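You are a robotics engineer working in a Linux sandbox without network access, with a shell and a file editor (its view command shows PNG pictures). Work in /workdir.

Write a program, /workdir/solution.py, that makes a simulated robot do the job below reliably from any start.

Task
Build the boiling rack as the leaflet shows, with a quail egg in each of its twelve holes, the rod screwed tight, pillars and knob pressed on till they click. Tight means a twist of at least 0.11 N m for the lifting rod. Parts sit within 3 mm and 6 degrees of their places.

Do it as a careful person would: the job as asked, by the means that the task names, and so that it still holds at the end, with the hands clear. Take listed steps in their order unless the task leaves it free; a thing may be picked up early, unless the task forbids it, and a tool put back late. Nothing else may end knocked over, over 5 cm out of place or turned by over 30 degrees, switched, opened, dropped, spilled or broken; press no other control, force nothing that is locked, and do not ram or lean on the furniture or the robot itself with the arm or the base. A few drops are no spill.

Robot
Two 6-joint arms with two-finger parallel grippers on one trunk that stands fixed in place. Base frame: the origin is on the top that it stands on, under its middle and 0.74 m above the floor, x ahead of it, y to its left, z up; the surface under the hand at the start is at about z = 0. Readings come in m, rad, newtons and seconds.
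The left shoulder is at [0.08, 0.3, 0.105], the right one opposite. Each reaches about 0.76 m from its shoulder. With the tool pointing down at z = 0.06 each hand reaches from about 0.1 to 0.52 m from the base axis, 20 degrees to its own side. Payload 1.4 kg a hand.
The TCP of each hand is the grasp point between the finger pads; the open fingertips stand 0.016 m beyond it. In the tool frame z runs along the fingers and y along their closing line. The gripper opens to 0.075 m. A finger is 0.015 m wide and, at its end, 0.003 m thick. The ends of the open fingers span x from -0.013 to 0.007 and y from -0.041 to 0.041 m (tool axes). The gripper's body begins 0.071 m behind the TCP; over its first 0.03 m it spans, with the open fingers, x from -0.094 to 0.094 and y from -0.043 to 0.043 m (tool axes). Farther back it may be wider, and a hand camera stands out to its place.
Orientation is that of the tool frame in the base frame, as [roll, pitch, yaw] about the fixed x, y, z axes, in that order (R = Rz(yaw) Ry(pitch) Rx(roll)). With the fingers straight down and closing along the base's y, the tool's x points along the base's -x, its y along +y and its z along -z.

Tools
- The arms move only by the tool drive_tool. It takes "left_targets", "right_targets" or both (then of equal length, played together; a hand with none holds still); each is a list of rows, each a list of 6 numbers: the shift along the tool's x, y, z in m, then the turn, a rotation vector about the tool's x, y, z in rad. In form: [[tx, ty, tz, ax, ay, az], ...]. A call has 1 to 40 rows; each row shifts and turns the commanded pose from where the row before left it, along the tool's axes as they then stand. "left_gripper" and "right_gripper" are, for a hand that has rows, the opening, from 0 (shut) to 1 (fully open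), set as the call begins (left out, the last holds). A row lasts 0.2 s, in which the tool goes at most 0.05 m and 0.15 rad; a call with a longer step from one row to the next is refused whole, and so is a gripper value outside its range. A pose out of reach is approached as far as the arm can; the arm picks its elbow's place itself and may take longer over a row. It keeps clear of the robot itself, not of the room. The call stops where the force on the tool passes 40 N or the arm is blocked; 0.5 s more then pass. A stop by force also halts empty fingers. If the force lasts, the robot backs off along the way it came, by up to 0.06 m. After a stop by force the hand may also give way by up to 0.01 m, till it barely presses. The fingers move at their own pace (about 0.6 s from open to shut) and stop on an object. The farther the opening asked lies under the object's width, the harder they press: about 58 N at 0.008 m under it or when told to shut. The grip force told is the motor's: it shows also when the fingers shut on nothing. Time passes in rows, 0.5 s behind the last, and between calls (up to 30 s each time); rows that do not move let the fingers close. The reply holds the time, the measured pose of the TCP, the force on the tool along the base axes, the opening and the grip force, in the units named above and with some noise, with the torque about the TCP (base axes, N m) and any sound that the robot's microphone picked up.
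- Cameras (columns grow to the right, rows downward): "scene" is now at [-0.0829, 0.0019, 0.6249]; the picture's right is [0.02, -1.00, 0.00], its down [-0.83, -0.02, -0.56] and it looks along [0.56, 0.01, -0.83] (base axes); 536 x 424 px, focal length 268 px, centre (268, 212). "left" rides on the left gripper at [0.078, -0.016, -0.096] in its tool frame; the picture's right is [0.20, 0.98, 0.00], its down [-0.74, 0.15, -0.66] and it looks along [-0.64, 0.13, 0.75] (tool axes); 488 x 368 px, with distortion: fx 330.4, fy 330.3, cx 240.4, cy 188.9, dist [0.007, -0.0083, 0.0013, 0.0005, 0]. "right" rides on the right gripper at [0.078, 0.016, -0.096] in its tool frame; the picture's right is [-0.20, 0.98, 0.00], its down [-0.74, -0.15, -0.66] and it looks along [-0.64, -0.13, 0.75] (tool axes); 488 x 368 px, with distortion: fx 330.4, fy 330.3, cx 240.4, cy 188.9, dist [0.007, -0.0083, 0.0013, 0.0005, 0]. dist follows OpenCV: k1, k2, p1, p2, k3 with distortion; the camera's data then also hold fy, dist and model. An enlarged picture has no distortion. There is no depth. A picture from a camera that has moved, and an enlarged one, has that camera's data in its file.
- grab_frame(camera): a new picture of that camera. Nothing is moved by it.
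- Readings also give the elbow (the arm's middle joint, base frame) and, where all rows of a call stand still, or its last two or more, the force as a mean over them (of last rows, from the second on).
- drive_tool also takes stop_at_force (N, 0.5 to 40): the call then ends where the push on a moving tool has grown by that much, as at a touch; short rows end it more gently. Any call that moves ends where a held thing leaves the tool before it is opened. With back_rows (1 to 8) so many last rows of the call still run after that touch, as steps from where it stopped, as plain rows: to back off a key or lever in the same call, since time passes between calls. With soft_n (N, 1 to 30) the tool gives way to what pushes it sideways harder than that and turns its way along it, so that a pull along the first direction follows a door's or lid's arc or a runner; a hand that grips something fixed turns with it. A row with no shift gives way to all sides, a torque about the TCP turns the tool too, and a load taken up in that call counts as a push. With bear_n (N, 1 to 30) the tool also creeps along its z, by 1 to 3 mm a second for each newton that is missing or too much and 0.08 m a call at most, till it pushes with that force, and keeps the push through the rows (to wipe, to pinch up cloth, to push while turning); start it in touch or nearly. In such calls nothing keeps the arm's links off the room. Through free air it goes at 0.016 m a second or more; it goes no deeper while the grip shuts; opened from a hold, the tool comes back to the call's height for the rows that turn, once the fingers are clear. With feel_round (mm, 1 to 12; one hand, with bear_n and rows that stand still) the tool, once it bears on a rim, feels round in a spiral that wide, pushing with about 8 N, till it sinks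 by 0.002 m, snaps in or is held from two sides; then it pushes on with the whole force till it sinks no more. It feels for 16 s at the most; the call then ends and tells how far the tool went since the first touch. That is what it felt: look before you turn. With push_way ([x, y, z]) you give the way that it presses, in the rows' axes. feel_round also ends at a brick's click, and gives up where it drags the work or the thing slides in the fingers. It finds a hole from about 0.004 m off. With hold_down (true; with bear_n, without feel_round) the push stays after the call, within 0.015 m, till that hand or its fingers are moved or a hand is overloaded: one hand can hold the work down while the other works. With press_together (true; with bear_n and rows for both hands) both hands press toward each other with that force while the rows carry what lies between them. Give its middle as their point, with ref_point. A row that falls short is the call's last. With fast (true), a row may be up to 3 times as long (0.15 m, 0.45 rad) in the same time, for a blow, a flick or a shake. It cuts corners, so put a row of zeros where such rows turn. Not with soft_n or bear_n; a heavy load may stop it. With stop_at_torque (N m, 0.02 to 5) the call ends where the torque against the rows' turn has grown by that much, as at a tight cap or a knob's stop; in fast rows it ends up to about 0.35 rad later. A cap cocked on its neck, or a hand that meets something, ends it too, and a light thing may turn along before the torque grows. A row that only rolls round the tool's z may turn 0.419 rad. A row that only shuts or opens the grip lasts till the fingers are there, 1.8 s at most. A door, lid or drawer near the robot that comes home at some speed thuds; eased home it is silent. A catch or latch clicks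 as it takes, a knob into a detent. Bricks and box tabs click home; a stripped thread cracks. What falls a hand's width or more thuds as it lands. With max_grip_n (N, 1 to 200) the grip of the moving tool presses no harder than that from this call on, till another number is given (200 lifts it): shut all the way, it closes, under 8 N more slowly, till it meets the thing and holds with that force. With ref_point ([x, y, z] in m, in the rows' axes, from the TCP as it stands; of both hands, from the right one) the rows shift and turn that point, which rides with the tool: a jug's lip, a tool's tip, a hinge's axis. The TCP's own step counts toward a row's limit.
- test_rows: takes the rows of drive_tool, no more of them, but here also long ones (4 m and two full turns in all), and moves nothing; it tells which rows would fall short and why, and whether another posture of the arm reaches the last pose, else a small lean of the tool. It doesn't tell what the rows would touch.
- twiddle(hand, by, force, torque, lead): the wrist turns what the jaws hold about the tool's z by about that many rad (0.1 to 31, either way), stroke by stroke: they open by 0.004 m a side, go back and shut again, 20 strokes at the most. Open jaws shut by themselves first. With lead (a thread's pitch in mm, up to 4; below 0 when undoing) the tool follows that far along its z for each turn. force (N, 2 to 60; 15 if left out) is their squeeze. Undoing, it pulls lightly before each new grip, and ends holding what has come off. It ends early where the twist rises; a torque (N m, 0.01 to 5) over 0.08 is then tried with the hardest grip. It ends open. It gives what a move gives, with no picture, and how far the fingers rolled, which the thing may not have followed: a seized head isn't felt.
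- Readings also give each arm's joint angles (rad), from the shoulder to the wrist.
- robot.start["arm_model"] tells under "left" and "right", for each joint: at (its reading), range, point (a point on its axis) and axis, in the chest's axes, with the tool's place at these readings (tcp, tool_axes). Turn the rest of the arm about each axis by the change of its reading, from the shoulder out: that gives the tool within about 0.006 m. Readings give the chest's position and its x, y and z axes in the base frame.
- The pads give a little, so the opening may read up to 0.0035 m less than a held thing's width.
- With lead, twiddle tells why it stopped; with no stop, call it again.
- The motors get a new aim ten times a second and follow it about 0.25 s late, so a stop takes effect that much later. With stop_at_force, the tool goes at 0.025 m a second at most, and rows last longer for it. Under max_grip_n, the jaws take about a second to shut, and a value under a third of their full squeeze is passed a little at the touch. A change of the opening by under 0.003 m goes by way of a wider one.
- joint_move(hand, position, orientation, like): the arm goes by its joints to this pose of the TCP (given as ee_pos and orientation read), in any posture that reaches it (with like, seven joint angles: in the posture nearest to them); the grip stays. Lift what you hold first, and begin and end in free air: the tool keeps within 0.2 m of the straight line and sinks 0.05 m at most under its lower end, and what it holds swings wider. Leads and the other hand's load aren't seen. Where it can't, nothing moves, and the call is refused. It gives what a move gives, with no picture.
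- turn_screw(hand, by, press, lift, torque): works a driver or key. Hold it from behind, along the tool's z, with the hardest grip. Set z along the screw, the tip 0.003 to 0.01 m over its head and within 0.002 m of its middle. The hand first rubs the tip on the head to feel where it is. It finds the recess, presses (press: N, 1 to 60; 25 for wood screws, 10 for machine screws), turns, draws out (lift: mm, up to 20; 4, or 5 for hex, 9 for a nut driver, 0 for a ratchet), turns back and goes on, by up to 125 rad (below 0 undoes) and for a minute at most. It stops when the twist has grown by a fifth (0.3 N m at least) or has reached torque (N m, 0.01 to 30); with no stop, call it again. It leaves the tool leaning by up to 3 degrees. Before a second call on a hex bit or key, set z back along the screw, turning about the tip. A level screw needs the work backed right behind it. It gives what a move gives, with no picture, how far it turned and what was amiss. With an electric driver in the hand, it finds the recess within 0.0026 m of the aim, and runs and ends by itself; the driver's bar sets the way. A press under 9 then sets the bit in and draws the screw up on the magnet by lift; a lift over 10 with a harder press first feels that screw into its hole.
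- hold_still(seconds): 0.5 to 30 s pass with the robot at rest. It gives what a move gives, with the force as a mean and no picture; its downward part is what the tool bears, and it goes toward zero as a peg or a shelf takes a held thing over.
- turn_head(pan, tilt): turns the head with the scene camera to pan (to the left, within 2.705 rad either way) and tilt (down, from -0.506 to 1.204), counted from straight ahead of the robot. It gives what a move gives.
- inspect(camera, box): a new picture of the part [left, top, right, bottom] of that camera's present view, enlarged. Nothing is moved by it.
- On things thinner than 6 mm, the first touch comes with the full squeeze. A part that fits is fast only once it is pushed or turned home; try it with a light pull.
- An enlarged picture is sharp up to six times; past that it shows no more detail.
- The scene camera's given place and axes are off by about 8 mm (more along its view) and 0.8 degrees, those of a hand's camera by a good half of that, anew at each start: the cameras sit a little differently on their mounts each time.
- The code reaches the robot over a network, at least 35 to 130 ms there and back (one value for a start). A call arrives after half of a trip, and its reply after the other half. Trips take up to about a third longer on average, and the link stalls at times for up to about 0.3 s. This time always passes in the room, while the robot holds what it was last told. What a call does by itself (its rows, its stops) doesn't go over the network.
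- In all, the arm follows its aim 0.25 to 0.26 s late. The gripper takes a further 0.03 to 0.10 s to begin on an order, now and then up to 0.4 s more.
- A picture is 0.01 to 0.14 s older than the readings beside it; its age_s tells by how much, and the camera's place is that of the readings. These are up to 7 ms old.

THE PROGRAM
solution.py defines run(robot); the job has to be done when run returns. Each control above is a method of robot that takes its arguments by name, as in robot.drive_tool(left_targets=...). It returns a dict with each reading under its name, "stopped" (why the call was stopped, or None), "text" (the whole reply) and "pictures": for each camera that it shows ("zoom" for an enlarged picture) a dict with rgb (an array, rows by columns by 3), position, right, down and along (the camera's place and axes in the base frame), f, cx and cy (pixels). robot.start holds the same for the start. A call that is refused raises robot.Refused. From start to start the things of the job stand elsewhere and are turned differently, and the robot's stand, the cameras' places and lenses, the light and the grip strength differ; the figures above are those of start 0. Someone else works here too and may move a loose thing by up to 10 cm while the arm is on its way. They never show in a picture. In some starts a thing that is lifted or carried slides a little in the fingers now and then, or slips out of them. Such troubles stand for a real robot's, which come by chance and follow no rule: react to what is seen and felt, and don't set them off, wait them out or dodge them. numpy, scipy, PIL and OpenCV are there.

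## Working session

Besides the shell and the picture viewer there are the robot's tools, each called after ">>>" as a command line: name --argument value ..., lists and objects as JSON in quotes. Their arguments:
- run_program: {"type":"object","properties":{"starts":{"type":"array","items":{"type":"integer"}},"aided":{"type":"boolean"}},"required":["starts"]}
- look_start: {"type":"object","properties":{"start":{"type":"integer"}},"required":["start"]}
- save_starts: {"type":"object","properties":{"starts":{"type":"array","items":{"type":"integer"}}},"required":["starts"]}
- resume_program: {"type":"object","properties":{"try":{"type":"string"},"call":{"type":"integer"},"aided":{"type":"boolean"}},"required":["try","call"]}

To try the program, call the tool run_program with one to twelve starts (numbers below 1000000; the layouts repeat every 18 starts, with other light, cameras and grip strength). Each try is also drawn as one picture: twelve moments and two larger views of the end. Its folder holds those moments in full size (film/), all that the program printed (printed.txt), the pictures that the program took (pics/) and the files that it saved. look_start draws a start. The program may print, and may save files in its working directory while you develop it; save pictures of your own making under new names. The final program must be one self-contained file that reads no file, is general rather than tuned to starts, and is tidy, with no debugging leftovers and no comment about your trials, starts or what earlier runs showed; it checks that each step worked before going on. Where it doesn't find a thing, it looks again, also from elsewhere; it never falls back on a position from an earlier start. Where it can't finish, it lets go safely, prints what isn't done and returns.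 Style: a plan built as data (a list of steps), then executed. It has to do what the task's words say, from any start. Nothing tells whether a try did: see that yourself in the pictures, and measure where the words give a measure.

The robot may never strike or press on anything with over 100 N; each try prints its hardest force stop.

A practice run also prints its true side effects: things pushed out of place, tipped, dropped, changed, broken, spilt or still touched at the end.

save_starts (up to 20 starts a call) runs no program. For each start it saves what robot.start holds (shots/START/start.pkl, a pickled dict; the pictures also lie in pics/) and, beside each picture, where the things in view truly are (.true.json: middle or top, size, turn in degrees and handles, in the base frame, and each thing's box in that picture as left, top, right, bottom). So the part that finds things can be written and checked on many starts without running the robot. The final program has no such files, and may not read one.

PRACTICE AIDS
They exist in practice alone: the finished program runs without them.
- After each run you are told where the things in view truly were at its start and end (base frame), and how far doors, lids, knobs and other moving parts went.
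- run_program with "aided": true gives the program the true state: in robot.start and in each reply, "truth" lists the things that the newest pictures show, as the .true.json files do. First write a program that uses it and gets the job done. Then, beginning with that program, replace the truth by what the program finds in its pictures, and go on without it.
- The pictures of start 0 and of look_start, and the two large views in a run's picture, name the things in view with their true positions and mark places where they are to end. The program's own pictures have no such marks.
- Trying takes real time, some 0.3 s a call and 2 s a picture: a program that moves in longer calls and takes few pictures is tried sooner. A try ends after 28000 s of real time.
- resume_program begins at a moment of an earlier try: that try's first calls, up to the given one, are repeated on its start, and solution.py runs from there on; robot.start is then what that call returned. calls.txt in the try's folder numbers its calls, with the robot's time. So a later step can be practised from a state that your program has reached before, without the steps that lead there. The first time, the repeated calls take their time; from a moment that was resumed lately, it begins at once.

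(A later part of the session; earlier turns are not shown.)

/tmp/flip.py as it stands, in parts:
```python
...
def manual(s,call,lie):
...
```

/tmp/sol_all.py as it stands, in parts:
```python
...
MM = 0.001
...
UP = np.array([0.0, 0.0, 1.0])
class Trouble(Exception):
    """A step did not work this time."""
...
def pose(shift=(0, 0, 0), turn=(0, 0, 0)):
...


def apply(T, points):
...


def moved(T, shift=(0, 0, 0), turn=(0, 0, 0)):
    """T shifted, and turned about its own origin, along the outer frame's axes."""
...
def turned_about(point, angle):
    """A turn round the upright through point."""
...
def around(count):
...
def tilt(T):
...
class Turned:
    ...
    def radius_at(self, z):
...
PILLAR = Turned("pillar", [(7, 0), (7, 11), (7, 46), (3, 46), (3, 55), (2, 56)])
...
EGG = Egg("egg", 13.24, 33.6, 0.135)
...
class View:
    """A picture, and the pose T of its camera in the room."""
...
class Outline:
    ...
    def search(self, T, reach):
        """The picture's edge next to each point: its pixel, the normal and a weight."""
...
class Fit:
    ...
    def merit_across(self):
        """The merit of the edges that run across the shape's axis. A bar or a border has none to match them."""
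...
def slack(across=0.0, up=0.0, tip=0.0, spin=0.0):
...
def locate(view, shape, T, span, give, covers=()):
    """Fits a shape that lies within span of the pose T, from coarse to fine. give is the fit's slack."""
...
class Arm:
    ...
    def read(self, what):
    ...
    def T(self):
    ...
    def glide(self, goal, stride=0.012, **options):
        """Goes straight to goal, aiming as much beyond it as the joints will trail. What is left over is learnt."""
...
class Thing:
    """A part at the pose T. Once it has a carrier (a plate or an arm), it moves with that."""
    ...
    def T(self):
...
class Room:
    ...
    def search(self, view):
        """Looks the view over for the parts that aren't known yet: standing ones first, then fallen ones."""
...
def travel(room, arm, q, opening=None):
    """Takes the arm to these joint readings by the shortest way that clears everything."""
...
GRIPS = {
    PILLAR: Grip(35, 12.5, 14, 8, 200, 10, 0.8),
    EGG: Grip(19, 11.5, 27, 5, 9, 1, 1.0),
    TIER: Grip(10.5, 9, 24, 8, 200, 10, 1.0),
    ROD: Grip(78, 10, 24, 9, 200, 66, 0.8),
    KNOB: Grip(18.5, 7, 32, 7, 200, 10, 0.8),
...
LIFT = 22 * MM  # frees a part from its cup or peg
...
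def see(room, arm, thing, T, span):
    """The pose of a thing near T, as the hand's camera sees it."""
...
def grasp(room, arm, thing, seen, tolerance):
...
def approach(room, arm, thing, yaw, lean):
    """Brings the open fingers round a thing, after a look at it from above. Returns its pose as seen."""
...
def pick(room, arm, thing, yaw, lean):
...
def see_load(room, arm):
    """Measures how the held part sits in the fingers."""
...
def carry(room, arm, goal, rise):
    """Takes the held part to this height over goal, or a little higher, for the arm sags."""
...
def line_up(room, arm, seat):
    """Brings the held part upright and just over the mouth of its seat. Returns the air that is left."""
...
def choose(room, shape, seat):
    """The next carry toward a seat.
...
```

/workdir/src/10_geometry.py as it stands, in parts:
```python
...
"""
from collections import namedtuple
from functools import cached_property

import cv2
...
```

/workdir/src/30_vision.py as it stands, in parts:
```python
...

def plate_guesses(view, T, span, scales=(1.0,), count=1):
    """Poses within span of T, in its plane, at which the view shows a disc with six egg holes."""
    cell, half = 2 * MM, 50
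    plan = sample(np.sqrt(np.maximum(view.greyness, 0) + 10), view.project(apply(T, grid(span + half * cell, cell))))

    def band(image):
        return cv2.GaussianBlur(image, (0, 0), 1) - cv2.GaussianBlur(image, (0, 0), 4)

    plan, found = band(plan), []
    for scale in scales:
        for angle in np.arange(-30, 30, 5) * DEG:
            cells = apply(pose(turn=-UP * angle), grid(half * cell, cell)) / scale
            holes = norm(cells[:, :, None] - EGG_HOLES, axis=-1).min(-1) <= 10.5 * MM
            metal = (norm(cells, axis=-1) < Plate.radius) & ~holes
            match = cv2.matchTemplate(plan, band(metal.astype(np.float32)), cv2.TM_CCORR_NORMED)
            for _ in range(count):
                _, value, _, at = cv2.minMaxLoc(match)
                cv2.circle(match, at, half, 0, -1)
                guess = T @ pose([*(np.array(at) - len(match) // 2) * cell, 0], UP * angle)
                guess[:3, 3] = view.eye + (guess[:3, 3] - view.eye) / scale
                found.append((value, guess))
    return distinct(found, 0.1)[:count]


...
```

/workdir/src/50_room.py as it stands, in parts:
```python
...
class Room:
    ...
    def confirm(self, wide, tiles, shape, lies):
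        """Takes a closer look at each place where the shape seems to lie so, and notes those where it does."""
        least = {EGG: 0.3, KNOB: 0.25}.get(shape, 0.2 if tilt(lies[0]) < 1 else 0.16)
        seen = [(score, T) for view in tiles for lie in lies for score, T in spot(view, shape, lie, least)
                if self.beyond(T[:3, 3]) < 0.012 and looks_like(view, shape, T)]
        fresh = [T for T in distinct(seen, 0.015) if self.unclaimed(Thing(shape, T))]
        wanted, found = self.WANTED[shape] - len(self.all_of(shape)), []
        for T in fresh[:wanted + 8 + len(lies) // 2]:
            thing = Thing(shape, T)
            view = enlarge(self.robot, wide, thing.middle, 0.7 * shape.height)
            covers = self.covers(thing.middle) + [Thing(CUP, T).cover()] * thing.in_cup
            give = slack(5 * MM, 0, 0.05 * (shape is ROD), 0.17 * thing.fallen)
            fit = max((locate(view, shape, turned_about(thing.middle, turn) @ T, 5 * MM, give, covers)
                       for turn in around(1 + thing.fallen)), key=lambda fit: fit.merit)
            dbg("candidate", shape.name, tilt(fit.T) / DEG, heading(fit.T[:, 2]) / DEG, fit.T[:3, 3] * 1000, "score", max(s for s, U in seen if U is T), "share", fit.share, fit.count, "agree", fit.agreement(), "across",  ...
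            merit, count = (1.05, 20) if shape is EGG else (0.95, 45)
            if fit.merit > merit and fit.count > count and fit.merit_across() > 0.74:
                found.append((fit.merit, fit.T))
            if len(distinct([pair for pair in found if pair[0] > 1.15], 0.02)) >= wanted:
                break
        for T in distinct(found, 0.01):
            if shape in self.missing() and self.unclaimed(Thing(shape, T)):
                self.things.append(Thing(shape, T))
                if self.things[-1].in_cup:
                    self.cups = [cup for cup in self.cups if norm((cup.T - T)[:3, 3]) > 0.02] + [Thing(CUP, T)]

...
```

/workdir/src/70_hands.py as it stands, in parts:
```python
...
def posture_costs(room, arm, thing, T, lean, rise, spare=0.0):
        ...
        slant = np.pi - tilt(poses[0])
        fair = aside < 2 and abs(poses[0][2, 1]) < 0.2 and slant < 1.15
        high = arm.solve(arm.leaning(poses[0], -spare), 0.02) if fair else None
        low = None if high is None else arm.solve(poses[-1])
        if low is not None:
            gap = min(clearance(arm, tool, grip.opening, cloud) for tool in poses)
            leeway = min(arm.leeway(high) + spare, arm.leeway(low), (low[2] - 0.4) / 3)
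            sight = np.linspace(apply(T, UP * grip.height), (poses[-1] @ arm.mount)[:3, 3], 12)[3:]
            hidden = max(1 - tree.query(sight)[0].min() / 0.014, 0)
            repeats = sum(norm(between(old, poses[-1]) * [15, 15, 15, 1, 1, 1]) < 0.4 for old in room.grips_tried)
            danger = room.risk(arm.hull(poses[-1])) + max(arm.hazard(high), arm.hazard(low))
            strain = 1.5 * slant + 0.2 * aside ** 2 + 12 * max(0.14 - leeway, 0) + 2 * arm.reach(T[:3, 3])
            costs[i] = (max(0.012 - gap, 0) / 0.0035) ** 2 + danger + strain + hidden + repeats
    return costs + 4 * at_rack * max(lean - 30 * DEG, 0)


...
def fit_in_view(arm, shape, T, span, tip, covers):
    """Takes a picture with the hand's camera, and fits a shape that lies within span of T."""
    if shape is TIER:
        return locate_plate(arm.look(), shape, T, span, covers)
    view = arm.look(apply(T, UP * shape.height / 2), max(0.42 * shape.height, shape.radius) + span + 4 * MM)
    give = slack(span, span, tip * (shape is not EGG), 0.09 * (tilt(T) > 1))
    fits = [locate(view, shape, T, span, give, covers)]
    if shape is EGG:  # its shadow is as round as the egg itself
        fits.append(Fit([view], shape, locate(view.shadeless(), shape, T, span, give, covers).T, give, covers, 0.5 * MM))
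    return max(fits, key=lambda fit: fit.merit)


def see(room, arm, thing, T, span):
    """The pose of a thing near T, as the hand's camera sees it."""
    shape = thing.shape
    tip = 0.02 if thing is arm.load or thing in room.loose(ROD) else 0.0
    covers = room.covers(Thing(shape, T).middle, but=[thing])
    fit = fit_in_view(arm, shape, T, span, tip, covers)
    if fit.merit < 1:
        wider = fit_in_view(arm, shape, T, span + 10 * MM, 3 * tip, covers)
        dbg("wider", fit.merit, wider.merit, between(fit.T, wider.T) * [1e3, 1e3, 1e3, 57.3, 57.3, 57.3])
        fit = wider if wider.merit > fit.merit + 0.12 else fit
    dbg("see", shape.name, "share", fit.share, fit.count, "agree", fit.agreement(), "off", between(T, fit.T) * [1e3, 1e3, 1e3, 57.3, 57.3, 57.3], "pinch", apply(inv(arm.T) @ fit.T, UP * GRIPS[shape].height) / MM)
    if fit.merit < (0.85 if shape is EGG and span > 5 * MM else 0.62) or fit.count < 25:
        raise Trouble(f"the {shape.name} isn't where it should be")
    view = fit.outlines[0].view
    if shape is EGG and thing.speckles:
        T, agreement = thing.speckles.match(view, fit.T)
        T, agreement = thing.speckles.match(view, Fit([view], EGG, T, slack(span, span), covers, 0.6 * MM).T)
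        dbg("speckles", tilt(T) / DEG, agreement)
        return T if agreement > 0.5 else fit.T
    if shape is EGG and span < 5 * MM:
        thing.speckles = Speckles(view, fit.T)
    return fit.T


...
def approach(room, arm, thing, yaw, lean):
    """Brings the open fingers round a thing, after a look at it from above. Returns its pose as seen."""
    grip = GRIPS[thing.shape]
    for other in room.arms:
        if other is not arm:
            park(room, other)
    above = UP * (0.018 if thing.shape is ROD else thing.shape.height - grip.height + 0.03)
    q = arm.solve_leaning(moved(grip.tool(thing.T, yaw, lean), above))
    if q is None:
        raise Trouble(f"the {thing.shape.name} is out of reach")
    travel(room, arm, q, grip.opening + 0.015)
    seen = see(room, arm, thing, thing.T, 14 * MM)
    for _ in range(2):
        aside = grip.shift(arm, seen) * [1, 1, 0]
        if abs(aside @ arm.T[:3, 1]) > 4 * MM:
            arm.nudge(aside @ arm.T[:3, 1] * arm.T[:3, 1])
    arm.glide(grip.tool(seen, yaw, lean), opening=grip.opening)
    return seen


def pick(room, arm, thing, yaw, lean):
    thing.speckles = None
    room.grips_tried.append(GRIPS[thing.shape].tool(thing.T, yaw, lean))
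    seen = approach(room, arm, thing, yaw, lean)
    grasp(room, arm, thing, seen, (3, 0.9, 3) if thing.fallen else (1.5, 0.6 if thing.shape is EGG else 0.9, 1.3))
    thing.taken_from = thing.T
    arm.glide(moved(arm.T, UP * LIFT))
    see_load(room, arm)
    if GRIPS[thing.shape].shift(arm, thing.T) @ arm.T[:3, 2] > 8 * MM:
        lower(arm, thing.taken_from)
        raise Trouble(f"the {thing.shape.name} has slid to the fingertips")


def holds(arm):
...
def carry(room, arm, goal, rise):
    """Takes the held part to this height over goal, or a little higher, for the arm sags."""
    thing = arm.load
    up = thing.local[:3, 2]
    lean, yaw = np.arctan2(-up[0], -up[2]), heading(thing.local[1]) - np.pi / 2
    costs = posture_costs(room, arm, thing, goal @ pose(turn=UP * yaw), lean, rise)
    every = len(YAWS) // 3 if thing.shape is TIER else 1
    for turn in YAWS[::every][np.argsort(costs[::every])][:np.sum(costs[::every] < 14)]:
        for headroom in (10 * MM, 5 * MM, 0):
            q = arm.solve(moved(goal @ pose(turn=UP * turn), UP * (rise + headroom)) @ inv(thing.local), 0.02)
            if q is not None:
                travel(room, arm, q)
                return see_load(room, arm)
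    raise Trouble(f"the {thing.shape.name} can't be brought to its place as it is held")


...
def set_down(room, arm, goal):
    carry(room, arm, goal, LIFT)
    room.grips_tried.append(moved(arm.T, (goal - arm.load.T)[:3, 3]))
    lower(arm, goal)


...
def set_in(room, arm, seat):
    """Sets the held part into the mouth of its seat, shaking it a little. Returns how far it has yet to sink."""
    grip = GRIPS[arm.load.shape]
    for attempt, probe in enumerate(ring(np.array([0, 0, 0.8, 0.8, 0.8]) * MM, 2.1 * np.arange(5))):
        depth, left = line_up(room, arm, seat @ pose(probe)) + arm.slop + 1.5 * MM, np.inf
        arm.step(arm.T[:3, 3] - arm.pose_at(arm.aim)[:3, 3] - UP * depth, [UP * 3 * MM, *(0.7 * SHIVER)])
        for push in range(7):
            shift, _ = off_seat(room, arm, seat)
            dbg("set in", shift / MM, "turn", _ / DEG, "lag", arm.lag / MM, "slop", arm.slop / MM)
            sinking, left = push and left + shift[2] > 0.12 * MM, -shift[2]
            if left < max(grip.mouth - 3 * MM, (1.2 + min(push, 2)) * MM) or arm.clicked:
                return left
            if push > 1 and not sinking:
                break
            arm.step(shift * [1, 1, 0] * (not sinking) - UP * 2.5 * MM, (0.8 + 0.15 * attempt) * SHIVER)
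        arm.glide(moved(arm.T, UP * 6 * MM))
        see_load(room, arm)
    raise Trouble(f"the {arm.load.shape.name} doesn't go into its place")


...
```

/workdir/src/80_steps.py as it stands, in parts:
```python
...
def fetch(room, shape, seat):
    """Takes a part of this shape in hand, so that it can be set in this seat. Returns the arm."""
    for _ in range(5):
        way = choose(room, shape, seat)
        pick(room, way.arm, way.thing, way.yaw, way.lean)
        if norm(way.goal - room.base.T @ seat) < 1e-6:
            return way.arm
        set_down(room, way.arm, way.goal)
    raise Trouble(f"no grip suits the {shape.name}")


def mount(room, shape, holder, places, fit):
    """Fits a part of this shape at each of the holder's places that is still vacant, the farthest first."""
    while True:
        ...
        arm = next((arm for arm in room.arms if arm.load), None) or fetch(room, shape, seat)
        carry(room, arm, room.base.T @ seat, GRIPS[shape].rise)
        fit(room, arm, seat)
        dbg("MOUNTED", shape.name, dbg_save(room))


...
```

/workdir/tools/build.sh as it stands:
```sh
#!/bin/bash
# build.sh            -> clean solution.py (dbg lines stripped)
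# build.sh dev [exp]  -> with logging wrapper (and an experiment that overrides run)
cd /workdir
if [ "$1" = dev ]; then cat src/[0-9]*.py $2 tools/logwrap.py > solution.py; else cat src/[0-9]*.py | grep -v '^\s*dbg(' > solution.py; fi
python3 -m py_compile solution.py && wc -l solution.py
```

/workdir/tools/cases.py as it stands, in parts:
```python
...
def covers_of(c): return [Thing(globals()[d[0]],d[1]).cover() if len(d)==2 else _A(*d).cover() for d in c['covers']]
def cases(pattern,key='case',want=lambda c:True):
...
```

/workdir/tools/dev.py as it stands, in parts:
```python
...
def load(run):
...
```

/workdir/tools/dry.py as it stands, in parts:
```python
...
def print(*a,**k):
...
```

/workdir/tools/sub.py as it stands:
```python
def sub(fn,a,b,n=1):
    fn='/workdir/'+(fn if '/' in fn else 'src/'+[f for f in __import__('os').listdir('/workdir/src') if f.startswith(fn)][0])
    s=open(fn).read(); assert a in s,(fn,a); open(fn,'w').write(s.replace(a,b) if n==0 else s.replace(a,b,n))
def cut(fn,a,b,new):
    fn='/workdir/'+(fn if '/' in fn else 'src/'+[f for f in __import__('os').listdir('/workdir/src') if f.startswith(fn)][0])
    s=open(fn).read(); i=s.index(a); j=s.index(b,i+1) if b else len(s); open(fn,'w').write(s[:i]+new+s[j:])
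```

```bash
cd /workdir; export OMP_NUM_THREADS=1; python3 - <<'E'
exec(open('/workdir/tools/sub.py').read())
sub('10','from collections import namedtuple\n','from collections import namedtuple\nfrom contextlib import suppress\n')
sub('30','''def plate_guesses(''','''def either_way(fit, give, covers, lead=0.0):
    """The fit of a fallen part, or that with its ends swapped if this is better by lead."""
    if not fit.count or tilt(fit.T) < 1:
        return fit
    view, shape = fit.outlines[0].view, fit.outlines[0].shape
    levels = np.linspace(0, shape.height)
    centre = apply(fit.T, UP * np.average(levels, weights=shape.radius_at(levels) ** 2))
    other = locate(view, shape, turned_about(centre, np.pi) @ fit.T, 8 * MM, give, covers)
    return other if other.merit > fit.merit + lead else fit


def plate_guesses(''')
sub('50','''            fit = max((locate(view, shape, turned_about(thing.middle, turn) @ T, 5 * MM, give, covers)
                       for turn in around(1 + thing.fallen)), key=lambda fit: fit.merit)
''','''            fit = either_way(locate(view, shape, T, (12 if thing.fallen else 5) * MM, give, covers), give, covers)
''')
sub('70','''        raise Trouble(f"the {shape.name} isn't where it should be")
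    view = fit.outlines[0].view
''','''        raise Trouble(f"the {shape.name} isn't where it should be")
    if span > 5 * MM:
        return either_way(fit, slack(span, span, tip, 0.09), covers, 0.08).T
    view = fit.outlines[0].view
''')
sub('70','''    if shape is EGG and span < 5 * MM:
        thing.speckles''','''    if shape is EGG:
        thing.speckles''')
sub('70','''    """Brings the open fingers round a thing, after a look at it from above. Returns its pose as seen."""
''','''    """Brings the open fingers round a thing, after a look at it from above.

    Returns its pose as seen, or None if it turns out to lie the other way round.
    """
''')
sub('70','''    seen = see(room, arm, thing, thing.T, 14 * MM)
''','''    seen = see(room, arm, thing, thing.T, 14 * MM)
    if seen[:3, 2] @ thing.T[:3, 2] < 0:
        thing.T = seen
        return None
''')
sub('70','''def pick(room, arm, thing, yaw, lean):
''','''def pick(room, arm, thing, yaw, lean):
    """Takes a thing up, unless it turns out to need another grip. Tells whether it did."""
''')
sub('70','''    seen = approach(room, arm, thing, yaw, lean)
    grasp(''','''    seen = approach(room, arm, thing, yaw, lean)
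    if seen is None:
        return False
    grasp(''')
sub('70','''has slid to the fingertips")
''','''has slid to the fingertips")
    return True
''')
sub('80','''    for _ in range(5):
        way = choose(room, shape, seat)
        pick(room, way.arm, way.thing, way.yaw, way.lean)
''','''    for _ in range(6):
        way = choose(room, shape, seat)
        if not pick(room, way.arm, way.thing, way.yaw, way.lean):
            continue
''')
sub('70','''            hidden = max(1 - tree.query(sight)[0].min() / 0.014, 0)
''','''            hidden = max(1 - tree.query(sight)[0].min() / 0.014, 0) * (6 if tilt(T) > 1 else 1)
''')
sub('70','strain + hidden + repeats\n','strain + hidden + repeats ** 2\n')
sub('70','''                travel(room, arm, q)
                return see_load(room, arm)
''','''                return travel(room, arm, q)
''')
sub('70','''    carry(room, arm, goal, LIFT)
''','''    carry(room, arm, goal, LIFT)
    with suppress(Trouble):
        see_load(room, arm)
''')
sub('80','''GRIPS[shape].rise)
        fit(''','''GRIPS[shape].rise)
        see_load(room, arm)
        fit(''')
sub('70','''    """Sets the held part into the mouth of its seat, shaking it a little. Returns how far it has yet to sink."""
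    grip = GRIPS[arm.load.shape]
''','''    """Sets the held part into the mouth of its seat, shaking it a little. Returns how far it has yet to sink.

    The hand strays as it sinks, so each new attempt starts from the side opposite the last one's miss.
    """
    grip, lead = GRIPS[arm.load.shape], np.zeros(3)
''')
sub('70','line_up(room, arm, seat @ pose(probe))','line_up(room, arm, moved(seat, probe + lead))')
sub('70','''        arm.glide(moved(arm.T, UP * 6 * MM))
        see_load(room, arm)
    raise''','''        lead += 0.7 * np.clip(shift @ room.base.T[:3, :3] + probe, -3 * MM, 3 * MM) * [1, 1, 0]
        arm.glide(moved(arm.T, UP * 6 * MM))
        see_load(room, arm)
    raise''')
E
grep -n "carry(room\|see(room" src/*.py | grep -v "plan_carry" | cut -c1-150
cat > /tmp/att.py <<'E'
import glob,re,numpy as np
for d in sorted(glob.glob('/workdir/runs/02[5679]_start*')):
    att=[];prev=''
    for l in open(d+'/printed.txt'):
        m=re.search(r'set in \[(.*?)\]',l)
        if m:
            v=[float(x) for x in m.group(1).split()]
            if prev=='line': att.append([v])
            elif att: att[-1].append(v)
            prev='set'
        elif 'line up' in l: prev='line'
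        elif 'MOUNTED' in l or 'Trouble' in l or 'EGG LEFT' in l:
            if 1<len(att) and '224' not in d: print(d[-12:],l.split()[-2][:8],' | '.join(f'{a[0][0]:.1f},{a[0][1]:.1f},{a[0][2]:.0f}' for a in att))
            att=[]
E
python3 /tmp/att.py; tools/build.sh; python3 /tmp/unused.py; cat tools/survey.py | head -30
```

```text
src/70_hands.py:122:def see(room, arm, thing, T, span):
src/70_hands.py:152:        seen = see(room, arm, thing, seen, 4 * MM)
src/70_hands.py:188:    seen = see(room, arm, thing, thing.T, 14 * MM)
src/70_hands.py:225:    arm.load.T = see(room, arm, arm.load, arm.load.T, 4 * MM)
src/70_hands.py:228:def carry(room, arm, goal, rise):
src/70_hands.py:267:    carry(room, arm, goal, LIFT)
src/70_hands.py:378:        seen = see(room, arm, egg, leave(room, arm, seat), 4 * MM)
src/80_steps.py:64:        carry(room, arm, room.base.T @ seat, GRIPS[shape].rise)
025_start109 pillar -2.5,-2.2,-9 | -0.6,-0.0,-3
025_start111 pillar -3.2,-3.4,-10 | -2.1,-1.4,-9
025_start113 pillar -4.5,0.4,-10 | -3.1,0.5,-10
025_start118 pillar -1.8,-3.1,-9 | -0.9,-1.5,-8
025_start119 pillar -3.0,-1.3,-9 | -5.5,-3.2,-10
025_start119 knob -1.8,0.0,-10 | -1.4,-0.4,-10 | 0.8,-0.4,-5
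025_start121 pillar -3.1,-1.0,-10 | -0.7,-0.5,-6
026_start201 pillar -2.8,-4.1,-10 | -0.9,-0.2,-6
026_start202 pillar -2.4,-2.8,-10 | -2.3,-2.5,-9 | -1.4,0.1,-8
026_start203 tier -2.1,-0.5,-10 | -2.1,-0.7,-10
026_start203 knob -1.8,-1.0,-10 | -1.8,0.0,-10 | 0.4,-0.1,-8
026_start205 pillar -1.7,-3.5,-10 | -0.1,-0.7,-7
026_start207 pillar -2.9,0.1,-10 | -3.1,-2.3,-10 | 0.1,-0.4,-7
027_start216 pillar -1.8,-3.2,-10 | -0.6,-0.1,-6
029_start227 knob -1.5,-0.8,-10 | 0.2,-0.1,-8
029_start242 tier -2.8,-0.0,-10 | -0.1,1.5,-10
029_start250 pillar 0.3,-3.1,-9 | -1.1,-2.4,-9
1940 solution.py
unused global run
undefined set()
exec(open('/workdir/tools/dev.py').read()); exec(open('/workdir/tools/mosaic.py').read())
import time
np.set_printoptions(precision=0)
for s in map(int,sys.argv[1:]):
    rb=Mosaic(s); room=Room(rb); t0=time.time()
    for a in room.arms: a.reply=rb.L[2][2]; a.aim=a.joints
    print('START',s)
    room.level(); room.map_table(); room.search(room.wide); room.map_clutter()
    print('RESULT',s,'missing',[x.name for x in room.missing()],'pics',rb.n,'cpu',round(time.time()-t0))
    for k in ("smooth", "blueness", "greyness", "edge_maps", "wood"): room.wide.__dict__.pop(k, None)
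    class P(pickle.Pickler):
        def persistent_id(self,o):
            if o is rb: return 'robot'
            if isinstance(o,(Turned,Plate)): return next(k for k,v in globals().items() if v is o and k.isupper())
            if isinstance(o,type) and globals().get(o.__name__) is o and o.__module__=='__main__': return o.__name__
    P(open(f'/tmp/room{s}.pkl','wb')).dump(room)
```

```bash
cd /workdir; export OMP_NUM_THREADS=1; cat > /tmp/f2.py <<'E'
exec(open('/workdir/tools/cases.py').read())
if sys.argv[1]=='a':
  for c in pickle.load(open('/tmp/manual.pkl','rb'))[:4]:
    v=View(c['cam'],c['picture'],c['viewT']); head=c['cam']=='scene'; out=[]
    for piv in (None,.023,.028,.018) if head else (None,.023):
        T=c['T'] if piv is None else turned_about(apply(c['T'],UP*piv),np.pi)@c['T']
        f=either_way(locate(v,PILLAR,T,.012,c['give']),c['give'],[],0 if head else .08); out.append((round(f.merit,2),round(f.T[:3,2]@c['T'][:3,2])))
    print(c['id'],out)
else:
  for run in ('026','027','029'):
    for c in cases(run,'case',lambda c: c['shape']!='PILLAR' and tilt(c['T'])>1 and (c['cam']=='scene' or c['span']>0.01)):
        head=c['cam']=='scene'; cov=covers_of(c); T=turned_about(Thing(c['shape'],c['T']).middle,np.pi*head)@c['T']
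        g=locate(c['view'],c['shape'],T,.012 if head else c['span'],c['give'],cov)
        f=either_way(g,c['give'],cov,0 if head else .08)
        print(run,c['id'],c['cam'],c['shape'].name,round(g.merit,2),round(f.merit,2),'across',round(f.merit_across(),2) if f.count else 0,flush=True)
E
(timeout 100 python3 /tmp/f2.py a > /tmp/a.txt 2>&1; timeout 100 python3 -u tools/dry.py 26 2>&1 | tail -2 | cut -c1-400 >> /tmp/a.txt) & timeout 90 python3 /tmp/f2.py b; wait; cat /tmp/a.txt
```

```text
026 203:60 scene rod 0.39 0.39 across 0.31
026 203:61 scene rod 0.35 0.45 across 0.28
026 203:62 scene rod 0.65 0.65 across 0.49
026 203:63 scene rod 0.44 0.44 across 0.38
026 203:64 scene rod 0.71 0.71 across 0.41
026 203:65 scene rod 0.54 0.59 across 0.44
026 203:66 scene rod 0.31 0.38 across 0.38
026 203:67 scene rod 0.43 0.44 across 0.33
026 203:68 scene rod 0.79 0.79 across 0.36
026 203:69 scene rod 0.44 0.54 across 0.38
026 203:70 scene rod 0.72 0.72 across 0.29
026 203:71 scene rod 0.49 0.49 across 0.42
026 203:72 scene rod 0.55 0.63 across 0.34
026 203:73 scene rod 0.38 0.41 across 0.3
026 203:74 scene rod 0.59 0.59 across 0.31
026 203:75 scene rod 0.53 0.53 across 0.51
026 203:76 scene rod 0.53 0.53 across 0.37
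026 203:77 scene rod 0.42 0.43 across 0.36
026 203:78 scene rod 0.47 0.51 across 0.34
026 203:79 scene rod 0.46 0.47 across 0.28
026 203:80 scene rod 0.6 0.6 across 0.41
026 203:81 scene rod 0.61 0.61 across 0.53
026 203:82 scene rod 0.59 0.59 across 0.44
026 203:83 scene rod 0.45 0.5 across 0.25
026 203:84 scene rod 0.63 0.63 across 0.34
026 203:85 scene rod 0.35 0.44 across 0.21
026 203:86 scene rod 0.37 0.37 across 0.37
026 203:87 scene rod 0.48 0.48 across 0.36
026 203:88 scene rod 0.61 0.61 across 0.55
026 203:89 scene rod 0.63 0.63 across 0.39
026 203:90 scene rod 0.43 0.43 across 0.37
026 203:91 scene rod 0.61 0.61 across 0.45
026 203:92 scene rod 0.55 0.72 across 0.4
026 203:93 scene rod 0.45 0.45 across 0.37
026 206:36 scene knob 1.44 1.44 across 1.42
026 206:698 right knob 1.52 1.52 across 1.51
026 214:144 scene egg 0.0 0.0 across 0
026 214:145 scene egg 0.57 0.58 across 0.9
026 214:146 scene egg 0.5 0.59 across 0.64
026 214:147 scene egg 0.62 0.63 across 0.88
026 214:148 scene egg 0.85 0.85 across 0.79
026 214:149 scene egg 1.1 1.1 across 1.02
026 214:150 scene egg 0.55 0.63 across 0.75
026 214:151 scene egg 0.48 0.62 across 0.58
026 214:152 scene egg 0.62 0.62 across 0.65
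026 214:153 scene egg 0.67 0.67 across 0.77
026 214:154 scene egg 0.69 0.69 across 0.77
026 214:155 scene egg 0.68 0.69 across 1.19
026 214:156 scene egg 0.51 0.6 across 0.58
026 214:246 scene egg 0.0 0.0 across 0
026 214:247 scene egg 0.64 0.64 across 0.69
026 214:248 scene egg 0.52 0.74 across 0.81
026 214:249 scene egg 0.82 0.82 across 0.93
026 214:250 scene egg 0.98 0.98 across 0.73
026 214:251 scene egg 0.55 0.65 across 0.61
026 214:252 scene egg 0.66 0.66 across 0.9
026 214:253 scene egg 0.62 0.62 across 0.41
026 214:254 scene egg 0.39 0.49 across 0.63
026 214:255 scene egg 0.52 0.62 across 0.83
026 214:256 scene egg 0.79 0.87 across 0.88
026 214:257 scene egg 0.46 0.51 across 0.23
026 214:346 scene egg 0.0 0.0 across 0
026 214:347 scene egg 0.61 0.62 across 0.66
026 214:348 scene egg 0.46 0.62 across 0.71
026 214:349 scene egg 0.69 0.82 across 0.96
026 214:350 scene egg 0.8 0.8 across 0.52
026 214:351 scene egg 0.5 0.62 across 0.58
026 214:352 scene egg 0.61 0.68 across 0.73
026 214:353 scene egg 0.69 0.69 across 0.6
026 214:354 scene egg 0.66 0.66 across 0.87
026 214:355 scene egg 0.87 0.91 across 0.97
026 214:356 scene egg 0.63 0.63 across 0.85
026 214:445 scene egg 0.0 0.0 across 0
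026 214:446 scene egg 0.63 0.65 across 0.92
026 214:447 scene egg 0.57 0.77 across 0.63
026 214:448 scene egg 0.8 0.93 across 1.07
026 214:449 scene egg 0.54 0.59 across 0.54
026 214:450 scene egg 0.64 0.64 across 0.5
026 214:451 scene egg 0.69 0.69 across 0.81
026 214:452 scene egg 0.67 0.67 across 1.02
026 214:453 scene egg 0.64 0.64 across 0.63
026 214:454 scene egg 0.67 0.76 across 0.44
026 214:455 scene egg 0.85 1.18 across 1.11
026 214:456 scene egg 0.63 0.64 across 0.42
026 214:457 scene egg 0.64 0.93 across 0.82
026 214:458 scene egg 1.01 1.01 across 0.81
026 214:548 scene egg 0.0 0.0 across 0
026 214:549 scene egg 0.66 0.66 across 0.67
026 214:550 scene egg 0.32 0.66 across 0.78
026 214:551 scene egg 0.83 0.83 across 0.68
026 214:552 scene egg 0.9 1.0 across 0.65
026 214:553 scene egg 0.56 0.56 across 0.41
026 214:554 scene egg 0.62 0.65 across 0.88
026 214:555 scene egg 0.7 0.7 across 1.03
026 214:556 scene egg 0.58 0.58 across 0.47
026 214:557 scene egg 0.67 0.67 across 0.45
026 214:558 scene egg 0.66 0.66 across 1.01
026 214:559 scene egg 0.55 0.68 across 0.53
026 214:560 scene egg 0.82 0.82 across 1.04
026 214:561 scene egg 0.57 0.57 across 0.73
026 214:562 scene egg 0.6 0.61 across 0.48
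027 221:62 scene rod 0.74 0.74 across 0.34
027 221:63 scene rod 0.48 0.63 across 0.24
027 221:64 scene rod 0.51 0.66 across 0.25
027 221:65 scene rod 0.43 0.43 across 0.32
027 221:66 scene rod 0.55 0.55 across 0.5
027 221:67 scene rod 0.6 0.6 across 0.37
027 221:68 scene rod 0.46 0.46 across 0.3
027 221:69 scene rod 0.51 0.63 across 0.24
027 221:70 scene rod 0.61 0.61 across 0.22
027 221:71 scene rod 0.56 0.56 across 0.5
027 221:72 scene rod 0.65 0.65 across 0.5
268:44 [(1.23, 1), (1.23, 1), (1.23, 1), (1.23, 1)]
271:46 [(1.04, 1), (0.97, 1), (1.04, 1), (1.0, 1)]
268:186 [(1.27, 1), (1.25, 1)]
268:201 [(1.18, 1), (1.14, 1)]

cpu 34
```

```bash
cd /workdir; export OMP_NUM_THREADS=1; python3 - <<'E'
exec(open('/workdir/tools/sub.py').read())
sub('50','(12 if thing.fallen else 5) * MM','5 * MM')
sub('30','@ fit.T, 8 * MM, give','@ fit.T, 5 * MM, give')
E
sed -i "s/locate(v,PILLAR,T,.012,/locate(v,PILLAR,T,c['span'],/; s/.012 if head else c\['span'\]/c['span']/; s/(None,.023,.028,.018)/(None,.023,.025,.021)/; s/('026','027','029')/('026_start214','026_start206','029_start224','029_start242')/" /tmp/f2.py
(timeout 60 python3 /tmp/f2.py a > /tmp/a.txt 2>&1) & timeout 60 python3 /tmp/f2.py b | awk '$6>0.95'; wait; cat /tmp/a.txt; grep -h "candidate egg" runs/026_start214/printed.txt | tr -s ' ' | grep -E "^ (149|455):" | cut -c1-170; tools/build.sh; cp -r src /tmp/src_031
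```

```text
026_start214 214:149 scene egg 1.0 1.0 across 0.49
026_start214 214:250 scene egg 1.09 1.09 across 0.55
026_start214 214:350 scene egg 1.11 1.11 across 0.69
026_start206 206:36 scene knob 1.44 1.44 across 1.42
026_start206 206:698 right knob 1.52 1.52 across 1.51
029_start224 224:36 scene knob 1.42 1.42 across 1.41
029_start224 224:907 right knob 1.52 1.52 across 1.51
029_start242 242:36 scene knob 1.4 1.4 across 1.39
029_start242 242:722 right knob 1.44 1.44 across 1.48
268:44 [(1.23, 1), (1.23, 1), (1.22, 1), (1.22, 1)]
271:46 [(1.04, 1), (0.97, 1), (1.0, 1), (0.96, 1)]
268:186 [(1.27, 1), (1.25, 1)]
268:201 [(1.18, 1), (1.14, 1)]
 149: candidate egg 90.0 150.637 [ 590.48 -248.92 13.24] score 0.319 share 0.588 10 agree 0.409 across 0.487
 455: candidate egg 90.0 39.247 [ 306.64 -291.6 13.24] score 0.303 share 0.488 21 agree 0.108 across 0.454
1940 solution.py
```

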